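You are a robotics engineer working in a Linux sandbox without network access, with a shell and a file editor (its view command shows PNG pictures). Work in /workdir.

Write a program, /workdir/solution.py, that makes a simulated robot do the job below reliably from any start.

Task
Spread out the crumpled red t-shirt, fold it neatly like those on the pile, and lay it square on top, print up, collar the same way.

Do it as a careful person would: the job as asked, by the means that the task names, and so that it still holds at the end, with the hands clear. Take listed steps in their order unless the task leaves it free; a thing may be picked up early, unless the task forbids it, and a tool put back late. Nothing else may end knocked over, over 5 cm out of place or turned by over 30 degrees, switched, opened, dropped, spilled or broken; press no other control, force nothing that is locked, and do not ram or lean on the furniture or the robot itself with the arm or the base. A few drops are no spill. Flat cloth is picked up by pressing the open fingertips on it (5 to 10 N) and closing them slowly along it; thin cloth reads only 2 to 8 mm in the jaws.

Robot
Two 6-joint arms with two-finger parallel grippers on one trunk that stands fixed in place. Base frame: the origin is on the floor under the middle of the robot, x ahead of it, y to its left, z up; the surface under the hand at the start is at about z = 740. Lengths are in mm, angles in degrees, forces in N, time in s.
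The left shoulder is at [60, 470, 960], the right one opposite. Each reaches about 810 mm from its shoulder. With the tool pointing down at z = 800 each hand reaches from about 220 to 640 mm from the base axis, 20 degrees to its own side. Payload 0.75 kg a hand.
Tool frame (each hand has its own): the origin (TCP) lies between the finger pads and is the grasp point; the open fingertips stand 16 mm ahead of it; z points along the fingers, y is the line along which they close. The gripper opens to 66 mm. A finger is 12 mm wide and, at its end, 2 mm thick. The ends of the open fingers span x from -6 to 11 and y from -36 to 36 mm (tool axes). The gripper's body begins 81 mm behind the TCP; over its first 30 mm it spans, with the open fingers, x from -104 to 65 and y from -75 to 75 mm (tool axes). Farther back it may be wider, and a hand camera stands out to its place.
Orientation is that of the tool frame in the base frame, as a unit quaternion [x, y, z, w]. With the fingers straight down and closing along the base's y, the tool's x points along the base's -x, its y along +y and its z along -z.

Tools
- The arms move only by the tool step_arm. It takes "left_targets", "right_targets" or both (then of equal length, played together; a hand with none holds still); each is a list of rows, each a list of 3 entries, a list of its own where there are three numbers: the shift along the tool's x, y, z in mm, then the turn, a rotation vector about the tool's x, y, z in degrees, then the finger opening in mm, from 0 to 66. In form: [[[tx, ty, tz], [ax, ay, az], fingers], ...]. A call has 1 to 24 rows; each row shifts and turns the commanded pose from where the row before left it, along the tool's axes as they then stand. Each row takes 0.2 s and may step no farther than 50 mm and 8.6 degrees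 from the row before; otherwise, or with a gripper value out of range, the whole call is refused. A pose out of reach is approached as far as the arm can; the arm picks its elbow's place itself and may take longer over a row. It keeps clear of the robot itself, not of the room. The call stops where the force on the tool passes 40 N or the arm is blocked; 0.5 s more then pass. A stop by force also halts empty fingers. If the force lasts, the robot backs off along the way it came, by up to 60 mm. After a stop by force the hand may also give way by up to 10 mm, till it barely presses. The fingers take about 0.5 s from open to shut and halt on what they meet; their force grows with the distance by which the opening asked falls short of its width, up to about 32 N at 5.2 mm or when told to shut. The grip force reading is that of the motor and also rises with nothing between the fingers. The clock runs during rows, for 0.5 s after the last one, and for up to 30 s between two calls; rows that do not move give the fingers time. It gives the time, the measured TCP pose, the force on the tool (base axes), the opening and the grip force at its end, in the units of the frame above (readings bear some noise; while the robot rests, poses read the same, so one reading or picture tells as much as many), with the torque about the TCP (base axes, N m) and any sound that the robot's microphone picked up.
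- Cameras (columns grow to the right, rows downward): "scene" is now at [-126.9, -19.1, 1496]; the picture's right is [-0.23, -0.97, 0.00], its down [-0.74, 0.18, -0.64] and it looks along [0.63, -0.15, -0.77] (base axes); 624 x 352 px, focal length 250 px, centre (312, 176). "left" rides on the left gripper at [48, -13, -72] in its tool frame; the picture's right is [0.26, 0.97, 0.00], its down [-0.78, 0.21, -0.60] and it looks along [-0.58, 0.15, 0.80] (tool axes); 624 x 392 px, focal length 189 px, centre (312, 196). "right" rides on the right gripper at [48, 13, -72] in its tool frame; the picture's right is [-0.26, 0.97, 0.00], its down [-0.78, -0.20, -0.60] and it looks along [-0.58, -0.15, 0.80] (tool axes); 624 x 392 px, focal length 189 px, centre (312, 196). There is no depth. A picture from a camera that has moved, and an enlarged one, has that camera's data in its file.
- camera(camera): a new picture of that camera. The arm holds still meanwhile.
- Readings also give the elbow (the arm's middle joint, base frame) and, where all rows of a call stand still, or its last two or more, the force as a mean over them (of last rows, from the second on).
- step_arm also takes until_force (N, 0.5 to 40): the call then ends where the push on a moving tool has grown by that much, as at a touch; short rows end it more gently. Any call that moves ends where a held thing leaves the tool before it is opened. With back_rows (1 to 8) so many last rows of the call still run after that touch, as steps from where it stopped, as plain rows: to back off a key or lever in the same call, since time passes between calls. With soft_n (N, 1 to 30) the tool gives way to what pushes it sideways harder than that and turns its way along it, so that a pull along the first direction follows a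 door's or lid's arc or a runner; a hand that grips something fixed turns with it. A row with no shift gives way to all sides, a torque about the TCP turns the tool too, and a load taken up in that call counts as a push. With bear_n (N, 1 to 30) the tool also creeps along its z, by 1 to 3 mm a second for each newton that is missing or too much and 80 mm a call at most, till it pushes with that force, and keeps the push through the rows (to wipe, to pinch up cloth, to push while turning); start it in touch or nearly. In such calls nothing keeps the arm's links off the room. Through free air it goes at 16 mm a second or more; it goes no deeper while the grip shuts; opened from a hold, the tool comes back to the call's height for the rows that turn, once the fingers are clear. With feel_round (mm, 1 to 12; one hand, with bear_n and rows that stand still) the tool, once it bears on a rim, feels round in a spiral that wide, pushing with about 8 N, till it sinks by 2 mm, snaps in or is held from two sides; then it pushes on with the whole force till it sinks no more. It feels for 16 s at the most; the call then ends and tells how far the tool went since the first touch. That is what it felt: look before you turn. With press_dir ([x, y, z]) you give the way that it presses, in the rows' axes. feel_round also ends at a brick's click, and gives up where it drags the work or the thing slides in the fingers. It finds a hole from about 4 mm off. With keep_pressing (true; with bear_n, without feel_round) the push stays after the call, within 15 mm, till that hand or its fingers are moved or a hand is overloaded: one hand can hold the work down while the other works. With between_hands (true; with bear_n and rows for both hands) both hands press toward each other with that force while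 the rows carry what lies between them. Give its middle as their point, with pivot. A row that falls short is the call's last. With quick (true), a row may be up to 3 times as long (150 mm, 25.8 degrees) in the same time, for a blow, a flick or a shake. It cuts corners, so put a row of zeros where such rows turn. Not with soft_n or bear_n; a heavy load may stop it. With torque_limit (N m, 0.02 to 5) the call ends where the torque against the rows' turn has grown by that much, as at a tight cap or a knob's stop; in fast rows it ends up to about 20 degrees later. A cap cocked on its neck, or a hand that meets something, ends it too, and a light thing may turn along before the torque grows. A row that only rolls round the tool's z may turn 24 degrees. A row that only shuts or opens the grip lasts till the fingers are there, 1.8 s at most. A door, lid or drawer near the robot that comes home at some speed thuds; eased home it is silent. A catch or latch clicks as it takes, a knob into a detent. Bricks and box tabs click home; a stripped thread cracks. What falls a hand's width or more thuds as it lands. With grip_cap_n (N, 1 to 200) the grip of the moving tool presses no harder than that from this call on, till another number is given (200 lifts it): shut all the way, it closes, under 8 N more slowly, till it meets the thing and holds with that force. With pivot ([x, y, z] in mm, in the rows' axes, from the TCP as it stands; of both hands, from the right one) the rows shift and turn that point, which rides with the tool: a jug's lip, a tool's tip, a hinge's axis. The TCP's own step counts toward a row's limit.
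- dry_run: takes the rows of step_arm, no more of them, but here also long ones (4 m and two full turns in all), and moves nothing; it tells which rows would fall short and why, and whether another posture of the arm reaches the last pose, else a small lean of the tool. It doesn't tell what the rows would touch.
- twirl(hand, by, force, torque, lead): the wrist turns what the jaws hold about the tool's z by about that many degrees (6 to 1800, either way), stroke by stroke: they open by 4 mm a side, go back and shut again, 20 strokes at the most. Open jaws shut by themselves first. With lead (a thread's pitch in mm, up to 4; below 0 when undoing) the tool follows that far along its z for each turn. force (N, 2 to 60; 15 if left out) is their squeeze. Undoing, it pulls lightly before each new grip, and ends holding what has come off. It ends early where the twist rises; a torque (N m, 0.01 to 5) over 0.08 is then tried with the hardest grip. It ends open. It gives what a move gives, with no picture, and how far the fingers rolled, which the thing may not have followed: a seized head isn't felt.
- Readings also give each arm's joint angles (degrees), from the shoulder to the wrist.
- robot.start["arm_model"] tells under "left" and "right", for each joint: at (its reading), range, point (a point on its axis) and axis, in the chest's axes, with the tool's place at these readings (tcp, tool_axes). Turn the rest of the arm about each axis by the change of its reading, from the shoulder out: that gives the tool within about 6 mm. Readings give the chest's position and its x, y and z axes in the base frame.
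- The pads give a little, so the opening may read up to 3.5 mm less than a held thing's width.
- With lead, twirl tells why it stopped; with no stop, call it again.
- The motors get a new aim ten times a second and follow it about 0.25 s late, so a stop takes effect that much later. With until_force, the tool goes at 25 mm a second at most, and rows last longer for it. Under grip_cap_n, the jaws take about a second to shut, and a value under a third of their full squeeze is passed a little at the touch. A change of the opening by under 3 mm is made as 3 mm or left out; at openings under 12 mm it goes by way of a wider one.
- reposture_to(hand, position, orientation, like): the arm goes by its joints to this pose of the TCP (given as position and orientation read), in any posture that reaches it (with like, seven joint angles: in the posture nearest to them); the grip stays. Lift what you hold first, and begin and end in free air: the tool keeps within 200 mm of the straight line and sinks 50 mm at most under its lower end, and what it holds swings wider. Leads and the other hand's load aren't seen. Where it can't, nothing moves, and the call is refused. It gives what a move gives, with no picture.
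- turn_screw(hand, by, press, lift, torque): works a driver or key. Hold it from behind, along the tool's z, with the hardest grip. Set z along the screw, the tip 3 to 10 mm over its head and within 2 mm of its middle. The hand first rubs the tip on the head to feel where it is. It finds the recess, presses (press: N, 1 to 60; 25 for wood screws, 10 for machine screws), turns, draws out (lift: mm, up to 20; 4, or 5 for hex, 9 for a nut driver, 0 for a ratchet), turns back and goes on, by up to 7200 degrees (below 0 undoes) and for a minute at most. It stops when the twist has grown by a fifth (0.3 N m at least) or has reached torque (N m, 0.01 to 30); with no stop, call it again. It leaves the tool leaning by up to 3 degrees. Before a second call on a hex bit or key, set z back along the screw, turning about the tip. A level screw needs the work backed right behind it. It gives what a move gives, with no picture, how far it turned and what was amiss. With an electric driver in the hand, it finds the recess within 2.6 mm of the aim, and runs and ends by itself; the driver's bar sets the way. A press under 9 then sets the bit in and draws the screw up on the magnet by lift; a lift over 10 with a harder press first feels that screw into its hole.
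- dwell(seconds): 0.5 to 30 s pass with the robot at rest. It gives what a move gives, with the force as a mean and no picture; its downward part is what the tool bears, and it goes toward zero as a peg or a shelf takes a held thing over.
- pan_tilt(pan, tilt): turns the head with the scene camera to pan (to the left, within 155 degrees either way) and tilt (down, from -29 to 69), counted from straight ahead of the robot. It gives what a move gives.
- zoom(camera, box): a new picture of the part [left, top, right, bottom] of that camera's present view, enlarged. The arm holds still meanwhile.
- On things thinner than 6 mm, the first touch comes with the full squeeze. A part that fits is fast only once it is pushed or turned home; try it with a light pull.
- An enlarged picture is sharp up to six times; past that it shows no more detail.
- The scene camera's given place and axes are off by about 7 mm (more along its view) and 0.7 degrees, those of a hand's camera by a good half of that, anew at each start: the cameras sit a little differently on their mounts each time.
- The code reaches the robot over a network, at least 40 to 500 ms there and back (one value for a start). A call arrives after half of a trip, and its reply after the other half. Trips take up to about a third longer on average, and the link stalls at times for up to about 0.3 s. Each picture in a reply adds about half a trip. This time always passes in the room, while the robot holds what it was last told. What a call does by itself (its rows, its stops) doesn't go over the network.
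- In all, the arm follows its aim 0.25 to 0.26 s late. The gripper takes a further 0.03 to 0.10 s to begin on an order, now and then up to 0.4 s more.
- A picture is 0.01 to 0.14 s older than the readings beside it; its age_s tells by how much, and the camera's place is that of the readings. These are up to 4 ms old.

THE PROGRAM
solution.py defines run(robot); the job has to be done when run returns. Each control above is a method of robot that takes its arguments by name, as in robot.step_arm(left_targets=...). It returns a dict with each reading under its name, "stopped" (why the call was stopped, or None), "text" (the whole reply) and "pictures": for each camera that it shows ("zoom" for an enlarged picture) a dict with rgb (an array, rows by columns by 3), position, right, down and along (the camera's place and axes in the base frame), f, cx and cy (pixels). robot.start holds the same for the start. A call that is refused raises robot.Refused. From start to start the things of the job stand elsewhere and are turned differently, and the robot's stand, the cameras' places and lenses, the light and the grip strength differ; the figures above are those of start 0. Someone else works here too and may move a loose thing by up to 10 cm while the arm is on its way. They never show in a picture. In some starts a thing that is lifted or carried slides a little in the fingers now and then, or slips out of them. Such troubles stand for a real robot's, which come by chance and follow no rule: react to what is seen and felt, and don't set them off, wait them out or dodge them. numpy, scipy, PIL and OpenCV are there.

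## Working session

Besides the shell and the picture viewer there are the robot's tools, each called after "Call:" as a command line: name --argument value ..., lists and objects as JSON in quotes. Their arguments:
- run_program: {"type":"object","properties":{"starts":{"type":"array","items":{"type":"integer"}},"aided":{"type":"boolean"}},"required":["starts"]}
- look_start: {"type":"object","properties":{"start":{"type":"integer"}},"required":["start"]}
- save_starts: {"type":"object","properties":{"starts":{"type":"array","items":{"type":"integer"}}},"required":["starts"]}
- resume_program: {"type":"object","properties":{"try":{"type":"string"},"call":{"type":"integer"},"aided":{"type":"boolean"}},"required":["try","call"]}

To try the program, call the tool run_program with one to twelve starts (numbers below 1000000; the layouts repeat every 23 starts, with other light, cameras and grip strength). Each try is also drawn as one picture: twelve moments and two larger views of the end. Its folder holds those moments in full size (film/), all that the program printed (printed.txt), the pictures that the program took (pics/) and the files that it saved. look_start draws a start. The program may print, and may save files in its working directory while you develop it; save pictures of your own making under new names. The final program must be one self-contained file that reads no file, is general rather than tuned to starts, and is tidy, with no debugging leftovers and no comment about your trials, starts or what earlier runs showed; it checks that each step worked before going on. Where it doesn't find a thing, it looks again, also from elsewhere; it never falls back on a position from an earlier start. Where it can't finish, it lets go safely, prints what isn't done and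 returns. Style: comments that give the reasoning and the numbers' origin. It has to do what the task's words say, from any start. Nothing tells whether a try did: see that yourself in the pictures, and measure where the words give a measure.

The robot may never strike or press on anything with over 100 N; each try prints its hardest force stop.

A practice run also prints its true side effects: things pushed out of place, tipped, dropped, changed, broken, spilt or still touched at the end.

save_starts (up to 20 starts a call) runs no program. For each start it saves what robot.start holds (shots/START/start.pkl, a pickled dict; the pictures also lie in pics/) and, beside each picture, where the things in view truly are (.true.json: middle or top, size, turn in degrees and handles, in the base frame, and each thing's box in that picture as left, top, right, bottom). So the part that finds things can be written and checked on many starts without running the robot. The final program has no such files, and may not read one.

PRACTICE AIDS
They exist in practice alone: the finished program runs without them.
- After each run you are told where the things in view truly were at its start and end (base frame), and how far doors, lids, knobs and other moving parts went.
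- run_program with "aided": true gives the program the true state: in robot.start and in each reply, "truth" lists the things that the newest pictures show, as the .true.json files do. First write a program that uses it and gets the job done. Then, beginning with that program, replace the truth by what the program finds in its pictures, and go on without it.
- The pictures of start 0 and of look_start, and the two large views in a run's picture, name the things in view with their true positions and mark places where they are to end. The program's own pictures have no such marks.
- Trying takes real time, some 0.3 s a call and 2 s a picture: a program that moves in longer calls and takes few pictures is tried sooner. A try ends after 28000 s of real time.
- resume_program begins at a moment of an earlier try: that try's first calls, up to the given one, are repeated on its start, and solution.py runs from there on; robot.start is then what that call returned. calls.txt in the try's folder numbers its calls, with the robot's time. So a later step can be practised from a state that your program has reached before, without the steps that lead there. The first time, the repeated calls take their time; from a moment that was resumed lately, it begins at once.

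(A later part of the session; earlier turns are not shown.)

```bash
        x = 600
        span = np.linalg.norm(self.arms.tip(LEFT) - self.arms.tip(RIGHT))
        self.carry(pair(480, y, 1090, span - 20), pair(x, y, 1140, span))
        zs, ys = np.meshgrid(np.arange(1220, 700, -CELL), np.arange(-300, 420, CELL), indexing='ij')
        for _ in range(3):
            mask = shirt_in(self.zoom([x, -250, TABLE], [x, 380, 1200]).sample(np.dstack([np.full_like(ys, x), ys, zs])))[0]
            between = (abs(ys[0] - y) < span / 8) & mask.any(0)
            if not between.any():
                raise Setback('the shirt is not seen hanging')
            sag = np.mean([self.arms.tip(hand)[2] for hand in HANDS]) - np.median(zs[mask.argmax(0), 0][between])
            slack = 8 * max(sag, 0) ** 2 / (3 * span)     # a parabola's length beyond its chord
            LOG('span', span, 'sag', sag, 'slack', slack)  #DEV
            if slack < 12 or span >= 490:
                break
            span = min(span + 0.75 * slack, 490)
            self.carry(pair(x, y, 1140, span))
        return span

    @staticmethod
    def shoulder_goals(frame):
        points = sorted(frame.place([-GRIP_U, GRIP_U], GRIP_V), key=lambda point: -point[1])
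        return {hand: on_table(hand, point, frame.heading + 90) for hand, point in zip(HANDS, points)}

    def lay_by_shoulders(self, sight, frame):
        """Hang the shirt from its shoulders and lay it toward the robot, so that the hem trails flat."""
        goals = self.shoulder_goals(frame)
        self.pinch(goals, sight, 40)
        end = self.near + 420 - GRIP_V

        def at(ahead, height):
            return pair(end + ahead, self.middle, TABLE + height, 2 * GRIP_U + 8, square=True)

        self.carry({hand: in_air(hand, goal.tip + [0, 0, 120], self.arms.yaw(hand)) for hand, goal in goals.items()},
                   at(250, 340), at(GRIP_V + 45, GRIP_V + 40))
        SNAP(self, (600, -250, 740), (700, 380, 1200))  #DEV
        self.carry(at(GRIP_V + 45, GRIP_V + 8), at(GRIP_V - 15, GRIP_V - 40), at(90, 75), at(30, 25), at(0, 10))
        self.let_go(*HANDS)

    # ------------------------------------------------------------ folding

    def fold_sleeves(self):
        """Carry each sleeve's tip across the back till its shoulder is folded at FOLD; the side comes along."""
        sight = self.find_shirt()
        if not self.lies_flat(sight, self.line):
            raise Spoilt('the shirt does not lie flat')
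        line = self.line
        edge = line.local(outline(sight.mask))
        # The line heads for the robot, so the left hand's side is that of negative u.
        tips = {hand: edge[np.argmax(edge @ [-SIDE[hand], 0.15])] + [20 * SIDE[hand], -3] for hand in HANDS}
        self.pinch({hand: on_table(hand, line.place(*tips[hand]), line.heading) for hand in HANDS}, sight, 40)
        for hand, drop in zip(HANDS, (22, 29)):
            (u, v), sign = tips[hand], -SIDE[hand]
            outward = sign * line.axes[0]
            # The tip's mirror image, less the 35 mm that the jaws gather; 24 toward the collar keeps the side straight.
            self.turn_over({hand: (line.place(u, v), line.place(sign * (2 * FOLD + 35) - u, v + 24))}, drop)
            sight = self.glance(TABLE + 8)
            fold = np.median([(sight.edge(line.place(0, each), outward) - line.origin) @ outward for each in range(330, 385, 10)])
            more = np.clip(2 * (fold - FOLD), 0, 70)
            LOG('fold at', fold, 'more', more)  #DEV
            self.carry({hand: Goal(self.arms.asked[hand].tip + vec(-more * outward + 4 * line.axes[1], -14))}, step=25)
            self.wipe_off({hand: -45 * outward})

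    def look_at_strip(self):
        """The shirt with its sides folded in, and its outline in the frame of its middle line."""
        sight = self.find_shirt(TABLE + 8)
        top, low = (sight.sides(self.line, vs).mean(0) for vs in ((300, 330, 360), (60, 100, 140)))
        self.line = Frame(sight.edge(low, unit(low - top)), bearing(top - low))
        edge = self.line.local(outline(sight.mask))
        strip(sight, self.line); LOG('strip', self.line.origin.round(), round(self.line.heading, 1), 'length', edge[:, 1].max().round(), 'top', abs(edge[edge[:, 1] > 200, 0]).max().round(), 'all', abs(edge[:, 0]).max().round())  #DEV
        if edge[:, 1].max() < 360 or abs(edge[edge[:, 1] > 200, 0]).max() > 125:
            raise Spoilt('the sides are not folded in')
        return sight, edge

    def tuck_hem(self):
        """The sleeves' pull fades toward the hem and leaves it too wide: draw its flaps further in."""
        for allowed in (98, 103):
            sight, edge = self.look_at_strip()
            line, edge = self.line, edge[edge[:, 1] < 75]
            goals, paths, wipes = {}, {}, {}
            for hand in HANDS:
                sign = -SIDE[hand]
                width, v = edge[np.argmax(sign * edge[:, 0])] * [sign, 1]
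                LOG('hem', hand, width, v)  #DEV
                if width > 122:       # the corner has not come over: take it from the table
                    begin, end, v, yaw, wipe = width - 16, 48, max(v, 22), line.heading, 22
                elif width > allowed:  # a narrow flap lies on top: take it by its middle
                    begin = width - 0.6 * (HEM[0] - width)
                    end, v, yaw, wipe = max(begin - 2 * (width - FOLD + 2), 22), 42, line.heading + 90, 0
                else:
                    continue
                v = next((each for each in v + np.arange(0, 60, 6) if on_table(hand, line.place(sign * begin, each))), v)
                paths[hand] = line.place(sign * begin, v), line.place(sign * end, v)
                goals[hand], wipes[hand] = on_table(hand, paths[hand][0], yaw), -sign * wipe * line.axes[0]
            if not goals:
                return
            self.pinch(goals, sight, 30)
            self.turn_over(paths, 12)
            self.wipe_off(wipes)

    def fold_in_half(self):
        """Bring the shoulders over the hem, and so far beyond it that the packet is as long as those on the pile."""
        sight, edge = self.look_at_strip()
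        self.demand(abs(edge[:, 0]).max() < 108, 'the sides are not folded in neatly')
        line = self.line
        # Pinch 16 mm inside each corner of the shoulders, clear of the stiff neckband.
        points = {hand: sight.edge(side + 16 * SIDE[hand] * line.axes[0], line.axes[1]) - 16 * line.axes[1]
                  for hand, side in zip(HANDS, sight.sides(line, range(335, 375, 8))[::-1])}
        self.pinch({hand: on_table(hand, points[hand], line.heading - 110 * SIDE[hand], 22) for hand in HANDS}, sight, 35)
        span = np.linalg.norm(points[LEFT] - points[RIGHT])
        here = Frame((points[LEFT] + points[RIGHT]) / 2, line.heading + 180)
        self.length = here.local(line.origin)[1] + 16
        # The hem has to come to x = 575 for the hands to reach past it; lifting alone draws it in by 30.
        back = np.clip(line.origin[0] - 605, 0, here.origin[0] - 210)
        self.carry(facing(here, span - 12, -0.3 * back, TABLE + 60, 105), facing(here, span - 14, -back, TABLE + 122, 100))
        sight = self.glance(TABLE + 6)
        aside, hem = here.local(sight.edge(sight.sides(line, (150, 170, 190)).mean(0), here.axes[1]))
        there = Frame(here.place(aside, 0), here.heading)
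        # The top half gets half of what the shoulders pass the hem by; the bend and the hem's sliding along take 20.
        end = hem + np.clip(2 * (NEAT_SIZE[1] - 12) + 5 - self.length, 15, 90)
        LOG('length', self.length, 'back', back, 'hem', there.place(0, hem), 'end', there.place(0, end))  #DEV
        # Lower than 110 the sleeves drag and bunch up; much higher they swing out sideways.
        self.steer(*(facing(there, span - 2, -back + part * (end + back), TABLE + up, yaw)
                     for part, up, yaw in ((0.2, 115, 95), (0.5, 122, 88), (0.77, 92, 78), (0.93, 52, 70), (1, 21, 68))))
        SNAP(self, *WORK_BOX)  #DEV
        self.wipe_off({hand: 38 * here.axes[1] + 6 * SIDE[hand] * here.axes[0] for hand in HANDS})

    # ------------------------------------------------------------ onto the pile

    def look_at_packet(self):
        sight = self.find_shirt(TABLE + 13)
        packet, size = fit_box(sight.mask, self.line.heading + 180, 3)
        LOG('packet', packet.origin.round(), round(packet.heading, 1), size.round(), 'out', sticks_out(sight.mask, packet, size), 'print', area(sight.printed))  #DEV
        if abs(size - NEAT_SIZE).max() > 55 or area(sight.printed) < 1500:
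            raise Spoilt('the shirt is not folded in half')
        self.demand(abs(size - NEAT_SIZE).max() < 25 and sticks_out(sight.mask, packet, size) < 15, 'the packet is not neat')
        return sight, packet, size

    def lay_on_pile(self):
        """Carry the packet by both sides of its open end, through all layers, and lay it away from the robot."""
        _, packet, size = self.look_at_packet()
        self.look_at_pile()
        # The pile comes as near as leaves 35 mm for a finger beside the packet. The farther out it stands, the
        # more it is turned, which keeps it in the left hand's reach.
        heading = np.interp(self.pile.origin[0], [320, 470], [-2, 20])
        y = packet.origin[1] - size[0] / 2 - 35 - Frame([0, 0], heading + 5).place(*NEAT_SIZE / 2)[1]
        x = self.pile.origin[0] - (y - self.pile.origin[1]) * np.tan(np.radians(heading + self.pile.heading) / 2)
        self.move_pile(Frame([x, y], heading), 22)
        sight, packet, size = self.look_at_packet()
        # The hem lies under the shoulders: the bend takes 32 of the length, and the pinch stays 25 short of the hem.
        tail = np.clip(self.length - 32 - size[1] - 25, 95, size[1] - 40)
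        grip = tail - size[1] / 2
        span = size[0] - 58
        LOG('tail', tail, 'grip', packet.place(0, grip), 'span', span)  #DEV
        self.pinch(astride(packet, span + 16, grip, TABLE), sight, 66, inward=8)
        clear = PILE_TOP + tail + 40
        self.carry(*(astride(packet, span, grip - back, z) for back, z in ((10, TABLE + 70), (60, TABLE + 150), (90, clear))), step=30)
        pile = self.pile = find_pile(self.zoom(*PILE_BOX)) or self.pile
        LOG('pile at', self.pile.origin.round(), round(self.pile.heading))  #DEV
        end = grip - 6                   # the tail does not lie out fully, so the packet ends up this much farther
        self.steer(*(astride(pile, span, end - back * tail, z) for back, z in
                     ((0.97, clear), (0.92, PILE_TOP + tail), (0.45, PILE_TOP + 0.7 * tail), (0.06, PILE_TOP + 50), (0, PILE_TOP + 14))),
                   step=30)
        LOG('at', [vec(pile.local(self.arms.tip(h)[:2]), self.arms.tip(h)[2] - PILE_TOP).round() for h in HANDS], 'end', end)  #DEV
        self.laid = True
        self.wipe_off({hand: 30 * SIDE[hand] * pile.axes[0] for hand in HANDS})

    def check_on_pile(self):
        """What is amiss with the shirt on the pile, if anything."""
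        sight = self.find_shirt(PILE_TOP + 14, PILE_BOX)
        packet, size = fit_box(sight.mask, self.pile.heading, 3)
        edges = abs(self.pile.local(packet.origin)) + abs(size - NEAT_SIZE) / 2
        LOG('on pile', self.pile.local(packet.origin).round(), round(wrap(packet.heading - self.pile.heading), 1), size.round(), 'out', sticks_out(sight.mask, packet, size))  #DEV
        if edges.max() > 25 or abs(wrap(packet.heading - self.pile.heading)) > 12:
            return 'the shirt does not lie square on the pile'
        if abs(size - NEAT_SIZE).max() > 25 or sticks_out(sight.mask, packet, size) > 15:
            return 'the shirt on the pile is not folded neatly'
        return None

    # ------------------------------------------------------------ the whole

    def set_down(self):
        """Lower what is still held onto the middle of the table, and clear the hands."""
        arms = self.arms
        holding = [hand for hand in HANDS if arms.holds(hand) and arms.tip(hand)[2] > TABLE + 70]
        empty = [hand for hand in HANDS if hand not in holding]
        if empty:
            self.let_go(*empty)
        if holding:
            span = np.linalg.norm(arms.tip(LEFT) - arms.tip(RIGHT)) * (len(holding) - 1)
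            high = max(TABLE + 250, *(arms.tip(hand)[2] for hand in holding))
            arms.move(*({hand: Goal(vec(x, self.middle + 30 + SIDE[hand] * span / 2, z)) for hand in holding}
                        for x, z in ((520, high), (480, TABLE + 170), (self.near + 110, TABLE + 40))))
            self.let_go(*holding)

    def attempt(self, step):
        """Run a step; after a setback, clear the hands and give the setback."""
        try:
            step()
            return None
        except (Setback, self.robot.Refused) as setback:
            print('%s: %s' % (step.__name__, setback))
            LOG('SETBACK', step.__name__, setback)  #DEV
            for _ in range(2):
                with suppress(Setback, self.robot.Refused):
                    self.set_down()
                    break
            return setback

    def finish(self):
        """Put the pile back in its place and say how the job stands."""
        amiss = self.check_on_pile() if self.laid else 'the shirt is not folded and on the pile'
        if not self.laid:
            with suppress(Setback):
                self.look_at_pile()
        self.move_pile(self.home, 22)
        print('Not done: %s.' % amiss if amiss else 'The shirt lies folded on the pile.')
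        if np.linalg.norm(self.pile.origin - self.home.origin) > 50:
            print('Not done: the pile is not back in its place.')

    def do(self):
        steps = [self.prepare, self.spread_out, self.fold_sleeves, self.tuck_hem, self.fold_in_half, self.lay_on_pile]
        stage = setbacks = 0
        while stage < len(steps) and setbacks < 8 and not self.laid:
            setback = self.attempt(steps[stage])
            setbacks += setback is not None
            if setback is None:
                stage += 1
            elif isinstance(setback, Spoilt):
                stage, self.restarts = 1, self.restarts + (stage > 1)
        if self.home is None or (self.attempt(self.finish) and self.attempt(self.finish)):
            print('Not done: the job could not be finished.')


def run(robot):
    Job(robot).do()
E
sed -i 's/^from collections import namedtuple/from collections import namedtuple\nfrom contextlib import suppress/' src/a_motion.py
cat > exp/full.py <<'E'
def run(robot):
    robot=Spy(robot); j=Job(robot); j.restarts=2; j.do()
E
cat > final.sh <<'E'
#!/bin/bash
cd /workdir; cat src/[a-c]_*.py | grep -v '#DEV$' > solution.py; python -m py_compile solution.py
E
chmod +x final.sh; ./build.sh full; python - <<'E'
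import sys; sys.path.insert(0,'/workdir/tools')
from vis import *
import json
for a,z in (('031_start0:113',753),('028_start0:118',753),('029_start0:109',753),('031_start0:135',816),('029_start0:124',816),('030_start0:134',816)):
    g=S.Sight(pic(a),z); f,sz=S.fit_box(g.mask,8,3); print(a,f.origin.round(),f.heading,sz.round(),round(S.sticks_out(g.mask,f,sz)),S.area(g.printed),g.cut_off)
for a in ('031_start0:112','031_start0:123','030_start0:096','029_start0:108','014_start0:012','014_start4:012'):
    f=S.find_pile(pic(a)); print(a,f and (f.origin.round(),f.heading))
for i in range(0,27):
    fs=glob.glob(f'/workdir/shots/{i}/pics/*scene.png')
    if not fs: continue
    f=S.find_pile(S.Picture(load(fs[0]))); t=[t for t in json.load(open(fs[0].replace('.png','.true.json')))['things'] if t['name']=='folded green t-shirt'][0]
    print(i,f and ((f.origin-t['centre'][:2]).round(),round(f.heading-t['yaw']-90)),t['yaw']+90,end='; ')
E
```

```text
031_start0:113 [568.  33.] 15.0 [178. 228.] 12 0.0 False
028_start0:118 [573.  17.] 4.0 [194. 233.] 21 0.0 False
029_start0:109 [580.  29.] -4.0 [184. 228.] 17 0.0 False
031_start0:135 [ 370. -225.] 21.5 [198. 216.] 7 0.0 False
029_start0:124 [ 340. -243.] 9.5 [209. 215.] 14 3128.0 False
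030_start0:134 [ 364. -244.] 22.0 [191. 252.] 7 0.0 False
031_start0:112 (array([ 357., -236.]), np.float64(12.494616508483887))
031_start0:123 (array([ 357., -237.]), np.float64(12.448614120483398))
030_start0:096 (array([ 359., -238.]), np.float64(22.698589324951172))
029_start0:108 (array([ 358., -234.]), np.float64(11.094757080078125))
014_start0:012 (array([ 377., -389.]), np.float64(2.385944128036499))
014_start4:012 (array([ 425., -287.]), np.float64(1.6365771293640137))
0 (array([-4.,  7.]), 0) 0.0; 1 (array([-16., -10.]), 2) 0.0; 2 (array([-24.,   0.]), 2) 0.0; 3 (array([ -9., -16.]), 1) 0.0; 4 (array([ 9., -6.]), 1) 0.0; 5 (array([-9., -7.]), 1) 0.0; 6 (array([-11., -11.]), 1) 0.0; 7 (array([-22.,  11.]), 1) 0.0; 8 (array([-8.,  2.]), 2) 0.0; 9 (array([2., 4.]), 0) 0.0; 10 (array([-3., -2.]), 0) 0.0; 11 (array([ 6., -3.]), 2) 0.0; 12 (array([-18.,   6.]), 1) 0.0; 13 (array([-1.,  0.]), 1) 0.0; 14 (array([-5., -3.]), 1) 0.0; 15 (array([  9., -10.]), 0) 0.0; 16 (array([-18.,   8.]), 0) 0.0; 17 (array([-12., -12.]), 0) 0.0; 18 (array([-17.,  -2.]), 1) 0.0; 19 (array([-13.,   2.]), 1) 0.0; 20 (array([ -4., -22.]), 1) 0.0; 21 (array([-8.,  1.]), 1) 0.0; 22 (array([-4., -0.]), 1) 0.0; 23 (array([-24.,  15.]), 2) 0.0; 24 (array([8., 4.]), 2) 0.0; 25 (array([-10., -11.]), 1) 0.0; 26 (array([ 6., -0.]), 1) 0.0; 
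```

```bash
cd /workdir && cat build.sh final.sh && wc -l src/* && cat src/a_doc.py src/a_motion.py
```

```text
#!/bin/bash
cd /workdir; cat src/[a-c]_*.py src/dev_log.py exp/$1.py > solution.py; python -m py_compile solution.py
#!/bin/bash
cd /workdir; cat src/[a-c]_*.py | grep -v '#DEV$' > solution.py; python -m py_compile solution.py
   13 src/a_doc.py
  204 src/a_motion.py
  271 src/b_vision.py
  570 src/c_job.py
   45 src/dev_log.py
 1103 total
"""Spread out the red t-shirt, fold it like those on the pile and lay it square on top.

1. The heap is hung from a corner and from the end that then trails, and laid out by this diagonal.
   That leaves neck and shoulders flat.
2. Hung from its shoulders, the shirt is laid out print down, with its collar toward the robot.
3. The sleeves are folded in and take the sides with them; the sides are drawn further in at the hem.
4. The shoulders are brought over the hem, which turns the print up and the collar away from the robot.
5. The packet keeps its shape only when carried by both sides, and the left hand does not reach the pile.
   So the pile is slid nearer, gets the packet, and is slid back to its place.

Every step begins with a look that checks the step before. Lengths are in mm and angles in degrees,
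in the robot's base frame.
"""
from collections import namedtuple
from contextlib import suppress

import cv2
import numpy as np
from scipy import ndimage, optimize
from scipy.spatial.transform import Rotation as Rot

LEFT, RIGHT = 'left', 'right'
HANDS = (LEFT, RIGHT)
SIDE = {LEFT: 1, RIGHT: -1}          # sign of y on each hand's own side
OTHER = {LEFT: RIGHT, RIGHT: LEFT}
SHOULDER = {hand: np.array([60., 470 * SIDE[hand], 960]) for hand in HANDS}
TABLE = 740.
TIP = np.array([3., 0, 15])          # middle of the fingertips, in the tool frame
DOWN = Rot.from_quat([0, 1, 0, 0])   # fingers down, closing along the base's y


class Setback(Exception):
    """A step did not work out; it is tried again from what is then seen."""


class Spoilt(Setback):
    """The shirt does not lie as this step needs it, and has to be spread out anew."""


def vec(*parts):
    return np.hstack(parts).astype(float)


def unit(v):
    return v / np.linalg.norm(v)


def direction(degrees):
    return np.array([np.cos(np.radians(degrees)), np.sin(np.radians(degrees))])


def bearing(v):
    return np.degrees(np.arctan2(v[1], v[0]))


def wrap(degrees, period=360):
    return (degrees + period / 2) % period - period / 2


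# ---------------------------------------------------------------- the arms

def radial(hand, point):
    """Heading from the hand's shoulder to a point."""
    return bearing(np.asarray(point)[:2] - SHOULDER[hand][:2])


def attitude(yaw, lean=0, toward=None):
    """Fingers down and closing across the heading yaw, then leant so that they point toward a heading."""
    axis = vec(direction((yaw if toward is None else toward) - 90), 0)
    return Rot.from_rotvec(axis * np.radians(lean)) * Rot.from_euler('z', yaw, degrees=True) * DOWN


def lean_of(rot):
    return np.degrees(np.arccos(np.clip(-rot.apply([0, 0, 1])[2], -1, 1)))


def steepest(tip):
    """The lean at which the gripper's body (65 mm to the side, 97 mm behind the tips) is 15 mm over the table."""
    return np.interp(tip[2] - TABLE, [0, 30, 70, 300], [46, 55, 66, 82])


def spare_reach(hand, tip, rot):
    """Reach left over at a pose, in mm.

    From the arm model: upper arm 306, forearm 300, wrist to TCP 200. The shoulder stops with the
    elbow 302 out and 46 up, so below that only the forearm reaches on.
    """
    wrist = tip - rot.apply(TIP + [0, 0, 200]) - SHOULDER[hand]
    out = np.hypot(wrist[0], wrist[1])
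    if wrist[2] > 90:
        return 603 - np.hypot(out, wrist[2])
    return 300 - np.hypot(max(out - 302, 0), wrist[2] - 46)


Goal = namedtuple('Goal', 'tip rot gap', defaults=(None, None, None))   # None: as before


def in_air(hand, tip, yaw=None, gap=None, lean=0, toward=None):
    """A goal that leans outward just as far as the reach asks; leaning in the arm's plane spares the wrist."""
    tip = vec(tip)
    out = radial(hand, tip)
    leans = np.arange(min(lean, steepest(tip)), steepest(tip) + 1, 2)
    rots = [attitude(out if yaw is None else yaw, each, out if toward is None else toward) for each in leans]
    spare = np.array([spare_reach(hand, tip, rot) for rot in rots])
    best = np.argmax(np.minimum(spare, 20))
    if spare[best] < 8:      # beyond reach: stop short in x, which keeps the hands' distance in y
        return in_air(hand, tip - [4, 0, 0], yaw, gap, lean, toward) if tip[0] > 250 else Goal(tip, rots[best], gap)
    return Goal(tip, rots[best], gap)


def within_reach(hand, goal):
    """The goal, leant outward by as little as keeps the wrist in reach; if that won't do, drawn in as well."""
    out = radial(hand, goal.tip)
    rots = [attitude(0, more, out) * DOWN.inv() * goal.rot for more in range(0, 40, 2)]
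    rots = rots[:1] + [rot for rot in rots if lean_of(rot) <= steepest(goal.tip)]
    rot = max(rots, key=lambda each: min(spare_reach(hand, goal.tip, each), 7))
    return Goal(goal.tip - vec(direction(out), 0) * max(5 - spare_reach(hand, goal.tip, rot), 0), rot, goal.gap)


def on_table(hand, point, yaw=None, lean=0):
    """A goal with both fingertips on a point of the table, as near the wished yaw as reach allows; else None."""
    tip, out = vec(point, TABLE), radial(hand, point)
    yaw = out if yaw is None else out + wrap(yaw - out, 180)
    for turned in np.linspace(yaw, out, 10):
        for leant in range(lean, 45, 2):
            if spare_reach(hand, tip, attitude(turned, leant)) > 10:
                return Goal(tip, attitude(turned, leant))
    return None


class Arms:
    """Moves the fingertips along straight lines between goals given in the base frame."""

    def __init__(self, robot):
        self.robot = robot
        self.reading = robot.start
        self.bias = {hand: np.zeros(3) for hand in HANDS}
        self.asked = {}
        for hand in HANDS:
            gripping = self.reading[hand + '_grip_force'] > 3
            self.asked[hand] = Goal(self.tip(hand), self.rot(hand), 0 if gripping else min(self.gap(hand), 66))

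    def rot(self, hand):
        return Rot.from_quat(self.reading[hand + '_orientation'])

    def tip(self, hand):
        return vec(self.reading[hand + '_position']) + self.rot(hand).apply(TIP) + self.bias[hand]

    def yaw(self, hand):
        """The heading across which the fingers were last told to close."""
        return bearing(self.asked[hand].rot.apply([0, 1, 0])) - 90

    def correct(self, hand, by):
        """Note that the fingertips truly stand this much off from where they are read."""
        self.bias[hand] += by
        self.asked[hand] = self.asked[hand]._replace(tip=self.asked[hand].tip + by)

    def gap(self, hand):
        return self.reading[hand + '_finger_gap']

    def lag(self, hand):
        """How far the soft joints leave the fingertips from where they were sent."""
        return self.tip(hand) - self.asked[hand].tip

    def upward_force(self, hand):
        return self.reading[hand + '_contact_force'][2]

    def give(self, hand):
        """How far the arm yields to a newton from below: as a cantilever does, 1.4 mm at 650 from the shoulder."""
        return 1.4 * (np.linalg.norm((self.tip(hand) - SHOULDER[hand])[:2]) / 650) ** 3

    def holds(self, hand):
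        """Empty jaws read 0; the shirt's two layers read 1 mm, and 2 when doubled."""
        return self.asked[hand].gap == 0 and self.gap(hand) > 0.45

    def move(self, *ways, step=45):
        """Pass through the ways, each a dict of hand: Goal, in rows of at most step mm and 7.5 degrees."""
        hands = [hand for hand in HANDS if any(hand in way for way in ways)]
        track = [{hand: self.asked[hand] for hand in hands}]
        for way in ways:
            begin = track[-1]
            end = {hand: Goal(*(old if new is None else new for new, old in zip(way.get(hand, Goal()), begin[hand])))
                   for hand in hands}
            end = {hand: within_reach(hand, end[hand]) for hand in hands}
            shift = {hand: end[hand].tip - begin[hand].tip for hand in hands}
            turn = {hand: (begin[hand].rot.inv() * end[hand].rot).as_rotvec() for hand in hands}
            count = int(np.ceil(max(max(np.linalg.norm(shift[hand]) / step,
                                        np.degrees(np.linalg.norm(turn[hand])) / 7.5, 1) for hand in hands)))
            for part in np.arange(1, count + 1) / count:
                track.append({hand: Goal(begin[hand].tip + part * shift[hand],
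                                         begin[hand].rot * Rot.from_rotvec(part * turn[hand]), end[hand].gap)
                              for hand in hands})
        for first in range(0, len(track) - 1, 24):
            self.play(track[first:first + 25])

    def play(self, track):
        """One call of step_arm from the first pose of the track to its last."""
        rows = {}
        for hand in track[0]:
            poses = [(goal.tip - goal.rot.apply(TIP), goal.rot, goal.gap) for goal in (each[hand] for each in track)]
            rows[hand + '_targets'] = [
                [rot0.inv().apply(place - place0).tolist(), (rot0.inv() * rot).as_rotvec(degrees=True).tolist(), float(gap)]
                for (place0, rot0, _), (place, rot, gap) in zip(poses, poses[1:])]
        self.reading = self.robot.step_arm(**rows)
        self.asked.update(track[-1])
        strayed = any(np.linalg.norm(self.lag(hand)) > 50 for hand in track[0])
        if self.reading['stopped'] or 'out of reach' in self.reading['text'] or strayed:
            # The call ended early for both hands, so later rows start from where they stand.
            for hand in track[0]:
                nearest = min(track[1:], key=lambda each: np.linalg.norm(each[hand].tip - self.tip(hand)))
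                self.asked[hand] = Goal(self.tip(hand), self.rot(hand), nearest[hand].gap)
            raise Setback('a move ended early: %s' % (self.reading['stopped'] or 'out of reach'))

    @staticmethod
    def aside(hand):
        """Beside the work and out of the scene camera's way."""
        return Goal(vec(300, 470 * SIDE[hand], 980), attitude(0), 40)
```

```bash
cd /workdir && cat src/b_vision.py
```

```text
# ---------------------------------------------------------------- pictures

CELL = 2.                            # mm to a pixel of a plan view
CORNER = np.array([190., -560])      # base x, y of a plan view's first pixel
PLAN = CORNER + CELL * np.moveaxis(np.indices((300, 540)), 0, -1)   # base x, y of every pixel


class Picture:
    """A picture with its camera; fix turns the camera's axes by what calibration has found."""

    def __init__(self, data, fix=Rot.identity()):
        self.rgb = np.ascontiguousarray(data['rgb'])
        self.place = vec(data['position'])
        self.axes = fix.apply([data['right'], data['down'], data['along']])
        self.focal, self.centre = data['f'], vec(data['cx'], data['cy'])

    def project(self, points):
        seen = (np.asarray(points, float) - self.place) @ self.axes.T
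        return self.centre + self.focal * seen[..., :2] / seen[..., 2:]

    def ray(self, pixel):
        return unit(vec((pixel - self.centre) / self.focal, 1) @ self.axes)

    def sample(self, points):
        """The colours seen at a grid of points; black outside the picture."""
        pixels = (self.project(points) - 0.5).astype(np.float32)
        return cv2.remap(self.rgb, pixels[..., 0], pixels[..., 1], cv2.INTER_LINEAR)

    def plan(self, height):
        """The picture as seen from straight above, true for what lies at this height."""
        return self.sample(np.dstack([PLAN, np.full(PLAN.shape[:2], height)]))


def channels(rgb):
    return np.moveaxis(cv2.GaussianBlur(rgb.astype(np.float32), (0, 0), 0.7), -1, 0)


def is_red(rgb):
    """In any light the shirt's green lies a tenth of the way from its blue to its red, the wood's half way."""
    red, green, blue = channels(rgb)
    return (red > 30) & (green < 0.76 * red) & (green - blue < 0.29 * (red - blue))


def is_green(rgb):
    red, green, blue = channels(rgb)
    return (green > 25) & (green > 1.05 * red) & (green > 1.12 * blue)


def disc(radius):
    return cv2.getStructuringElement(cv2.MORPH_ELLIPSE, (2 * radius + 1,) * 2)


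def opened(mask, radius):
    return cv2.morphologyEx(mask.astype(np.uint8), cv2.MORPH_OPEN, disc(radius)) > 0


def closed(mask, radius):
    return cv2.morphologyEx(mask.astype(np.uint8), cv2.MORPH_CLOSE, disc(radius)) > 0


def largest(mask):
    labels, count = ndimage.label(mask)
    return labels == 1 + np.argmax(np.bincount(labels.ravel())[1:]) if count else mask


def area(mask):
    return mask.sum() * CELL ** 2


def at_points(plan, points):
    """A plan view's values at base x, y."""
    index = (np.asarray(points, float) - CORNER) / CELL
    return ndimage.map_coordinates(plan, np.moveaxis(np.atleast_2d(index), -1, 0), float, order=1, mode='nearest')


def outline(mask):
    """The outer boundary of a plan mask, in base x, y."""
    contours, _ = cv2.findContours(mask.astype(np.uint8), cv2.RETR_EXTERNAL, cv2.CHAIN_APPROX_NONE)
    return CORNER + CELL * max(contours, key=len)[:, 0, ::-1]


def shirt_in(rgb):
    """Masks of the shirt and of its green print; green that is not mostly ringed by red is something else."""
    red = largest(opened(is_red(rgb), 1))
    printed = np.zeros_like(red)
    labels, count = ndimage.label(closed(is_green(rgb), 3) & ~red)
    for label in np.flatnonzero(np.bincount(labels.ravel())[1:] > 12) + 1:
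        patch = labels == label
        rim = (cv2.dilate(patch.astype(np.uint8), disc(4)) > 0) & ~patch
        if red[rim].mean() > 0.3:
            printed |= patch
    return ndimage.binary_fill_holes(closed(red | printed, 2)), printed


class Frame:
    """A place and heading on the table: v runs along the heading, u to the left of it."""

    def __init__(self, origin, heading):
        self.origin, self.heading = vec(origin), wrap(heading)
        self.axes = np.array([direction(heading + 90), direction(heading)])

    def place(self, u, v):
        return self.origin + np.stack(np.broadcast_arrays(u, v), -1) @ self.axes

    def local(self, points):
        return (points - self.origin) @ self.axes.T


# ---------------------------------------------------------------- the shirt

# Half of the flat shirt's outline, measured in plan views: u from the middle line, v from the hem.
HEM, ARMPIT, CUFF_LOW, CUFF_HIGH, SEAM = (153, 0), (156, 248), (195, 235), (255, 320), (148, 390)
HALF = np.array([(0, 0), HEM, ARMPIT, CUFF_LOW, CUFF_HIGH, SEAM, (62, 424), (53, 432), (28, 421), (0, 418)], float)
PATTERN = np.vstack([HALF, HALF[-2:0:-1] * [-1, 1]])


def trace(polygon, spacing=5):
    """Evenly spaced points round a polygon that runs anticlockwise, and their outward normals."""
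    points, normals = [], []
    for begin, end in zip(polygon, np.roll(polygon, -1, 0)):
        count = max(int(np.linalg.norm(end - begin) / spacing), 1)
        points += [begin + (end - begin) * (k + 0.5) / count for k in range(count)]
        normals += [unit(end - begin)[::-1] * [1, -1]] * count
    return np.array(points), np.array(normals)


FLAT_AREA = cv2.contourArea(PATTERN.astype(np.float32))
EDGE, NORMAL = trace(PATTERN)
YOKE = (EDGE[:, 1] > 255) | (abs(EDGE[:, 0]) > 200)    # sleeves, shoulders and neck
NECK = YOKE & (abs(EDGE[:, 0]) < 100)


class Sight:
    """The shirt as one picture shows it on the table."""

    def __init__(self, picture, height=TABLE + 4):
        self.picture = picture
        plan = picture.plan(height)
        self.mask, self.printed = shirt_in(plan)
        self.cut_off = (ndimage.binary_dilation(self.mask, iterations=2) & ~plan.any(2)).any()
        inside = self.mask.astype(np.uint8)
        self.depth = CELL * (cv2.distanceTransform(inside, cv2.DIST_L2, 5)
                             - cv2.distanceTransform(1 - inside, cv2.DIST_L2, 5) + 0.5 - inside)

    def matches(self, frame):
        """For each point of the pattern's edge, whether there is cloth just inside it and none just outside."""
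        inner, outer = (at_points(self.depth, frame.place(*(EDGE + by * NORMAL).T)) for by in (-6, 6))
        return (inner > 0) & (outer < 0)

    def edge(self, start, way):
        """The last point with cloth on a ray of up to 300 mm; its start if there is none."""
        points = start + np.arange(300)[:, None] * way
        return points[np.flatnonzero(vec(1, at_points(self.depth, points[1:])) > 0).max()]

    def sides(self, frame, vs):
        """The outline's left and right points, each as the median of those at these distances along a frame."""
        return np.array([np.median([self.edge(frame.place(0, v), sign * frame.axes[0]) for v in vs], 0) for sign in (1, -1)])

    def inward(self, point):
        """The way from a point toward the cloth around it."""
        around = PLAN[self.mask & (np.linalg.norm(PLAN - point, axis=2) < 30)]
        return unit(around.mean(0) - point + 1e-6) if len(around) else vec(0, 0)

    def settle(self, frame, part, slop=2):
        """Shift and turn the pattern till this part of its edge lies on the outline; stray points count little."""
        middle = EDGE[part].mean(0)

        def moved(pose):
            return Frame(Frame(pose[:2], pose[2]).place(*-middle), pose[2])

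        fit = optimize.least_squares(lambda pose: at_points(self.depth, moved(pose).place(*EDGE[part].T)),
                                     vec(frame.place(*middle), frame.heading), loss='cauchy', f_scale=slop,
                                     x_scale=[1, 1, 0.3], max_nfev=25)
        return moved(fit.x)

    def find_yoke(self):
        """The pattern's pose that explains most of the outline by sleeves, shoulders and neck."""
        coarse = cv2.resize(self.mask.astype(np.float32), None, fx=0.5, fy=0.5, interpolation=cv2.INTER_AREA)
        middle, reach = vec(0, 350), 70
        weights = np.where(NECK, 2., 1.)[YOKE]
        guesses = []
        for heading in range(0, 360, 6):
            kernel = np.zeros((2 * reach + 1,) * 2, np.float32)
            for by, sign in ((-7, 1), (7, -1)):
                cells = Frame([0, 0], heading).place(*(EDGE + by * NORMAL - middle)[YOKE].T) / (2 * CELL)
                np.add.at(kernel, tuple(np.round(cells).astype(int).T + reach), sign * weights)
            score = cv2.filter2D(coarse, -1, kernel, borderType=cv2.BORDER_CONSTANT)
            best = np.array(np.unravel_index(score.argmax(), score.shape))
            guesses.append((score.max(), heading, CORNER + CELL * (2 * best + 0.5)))
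        frames = [self.settle(Frame(Frame(place, heading).place(*-middle), heading), YOKE)
                  for _, heading, place in sorted(guesses, key=lambda guess: -guess[0])[:6]]
        return max(frames, key=lambda frame: self.matches(frame)[YOKE] @ weights)


# ---------------------------------------------------------------- folded shirts

PILE_TOP = TABLE + 62                # three folded shirts of about 21 mm
PILE_SIZE = vec(175, 215)            # of its top face, across and along; the rounded edges add 7 all round
NEAT_SIZE = PILE_SIZE + 14


def fit_box(mask, rough, straight=2):
    """Frame and size of the rectangle that a folded shirt fills, with a heading near a rough one.

    The heading is taken from so many of its sides, in the order right, left, near.
    """
    edge = outline(mask)

    def sides(heading):
        """Per side, the offsets of the outline's points along its middle part."""
        local = Frame(edge.mean(0), heading).local(edge)
        central = abs(local) < 0.36 * np.ptp(local, axis=0)
        return [local[central[:, 1 - axis] & (sign * local[:, axis] > 0), axis] for axis in (0, 1) for sign in (-1, 1)]

    heading = min(rough + np.arange(-15, 15.1, 0.5), key=lambda each: sum(side.var() for side in sides(each)[:straight]))
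    right, left, near, far = sides(heading)
    # The collar's notch dents one short side, so those two are taken nearly at their outermost.
    low, high = vec(np.median(right), np.percentile(near, 25)), vec(np.median(left), np.percentile(far, 75))
    return Frame(Frame(edge.mean(0), heading).place(*(low + high) / 2), heading), high - low


def sticks_out(mask, frame, size):
    """How far a mask passes the right, left and near side of a rectangle; at the far side stands the collar."""
    u, v = frame.local(outline(mask)).T
    return max(abs(u).max() - size[0] / 2, -v.min() - size[1] / 2)


def find_pile(picture):
    """The frame at the middle of the pile's top shirt, heading for its collar; None if it is not in full view."""
    plan = picture.plan(PILE_TOP - 8)     # the outline seen is that of the rounded edge, a little under the top
    top = largest(opened(ndimage.binary_fill_holes(closed(largest(opened(is_green(plan), 2)), 1)), 6))
    if not 0.75 < area(top) / PILE_SIZE.prod() < 1.25:
        return None
    extent, angle = cv2.minAreaRect(outline(top).astype(np.float32))[1:]
    pile, size = fit_box(top, angle + (90 if extent[1] > extent[0] else 0))
    if abs(size - PILE_SIZE).max() > 22:
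        return None
    # The print's pale dots and bow lie toward the fold, away from the collar.
    red = channels(plan)[0]
    pale = top & (red > 1.6 * np.median(red[top])) & (ndimage.distance_transform_edt(top) > 6)
    if pale.any() and pile.local(PLAN[pale])[:, 1].mean() > 0:
        return Frame(pile.origin, pile.heading + 180)
    return pile


# ---------------------------------------------------------------- the robot and the table in pictures

def find_fingertip(picture, empty, tip, rot):
    """The pixel of a shut gripper's tip, given the same view without it; None if it is not near where it is read."""
    expected = picture.project(tip)
    along = unit(expected - picture.project(tip - rot.apply([0, 0, 30])))
    now, before = channels(picture.rgb), channels(empty.rgb)
    # The black fingers leave under half of the light that the table or the shirt gave; their shadow leaves more.
    nearby = np.hypot(*(np.indices(now.shape[1:]) - expected[::-1, None, None])) < 40
    finger = largest(nearby & (now[0] < 0.5 * before[0]))
    pixels = np.argwhere(finger)[:, ::-1] + 0.5
    if len(pixels) < 60:
        return None
    ahead = pixels @ along
    found = pixels[ahead > ahead.max() - 1.5].mean(0)
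    return found if np.linalg.norm(found - expected) < 32 else None


def find_near_edge(sight):
    """The least x at which the table is seen: it ends there, or the robot's grey plate hides the rest."""
    red, _, blue = channels(sight.picture.plan(TABLE))
    free = (abs(PLAN[0, :, 1] - 60) < 230) & (sight.depth[:70].max(0) < -20)
    warmth = np.median((red - blue)[:70, free], axis=1)
    return PLAN[np.flatnonzero(vec(0, warmth) < 0.55 * np.median(warmth[50:])).max(), 0, 0]
```

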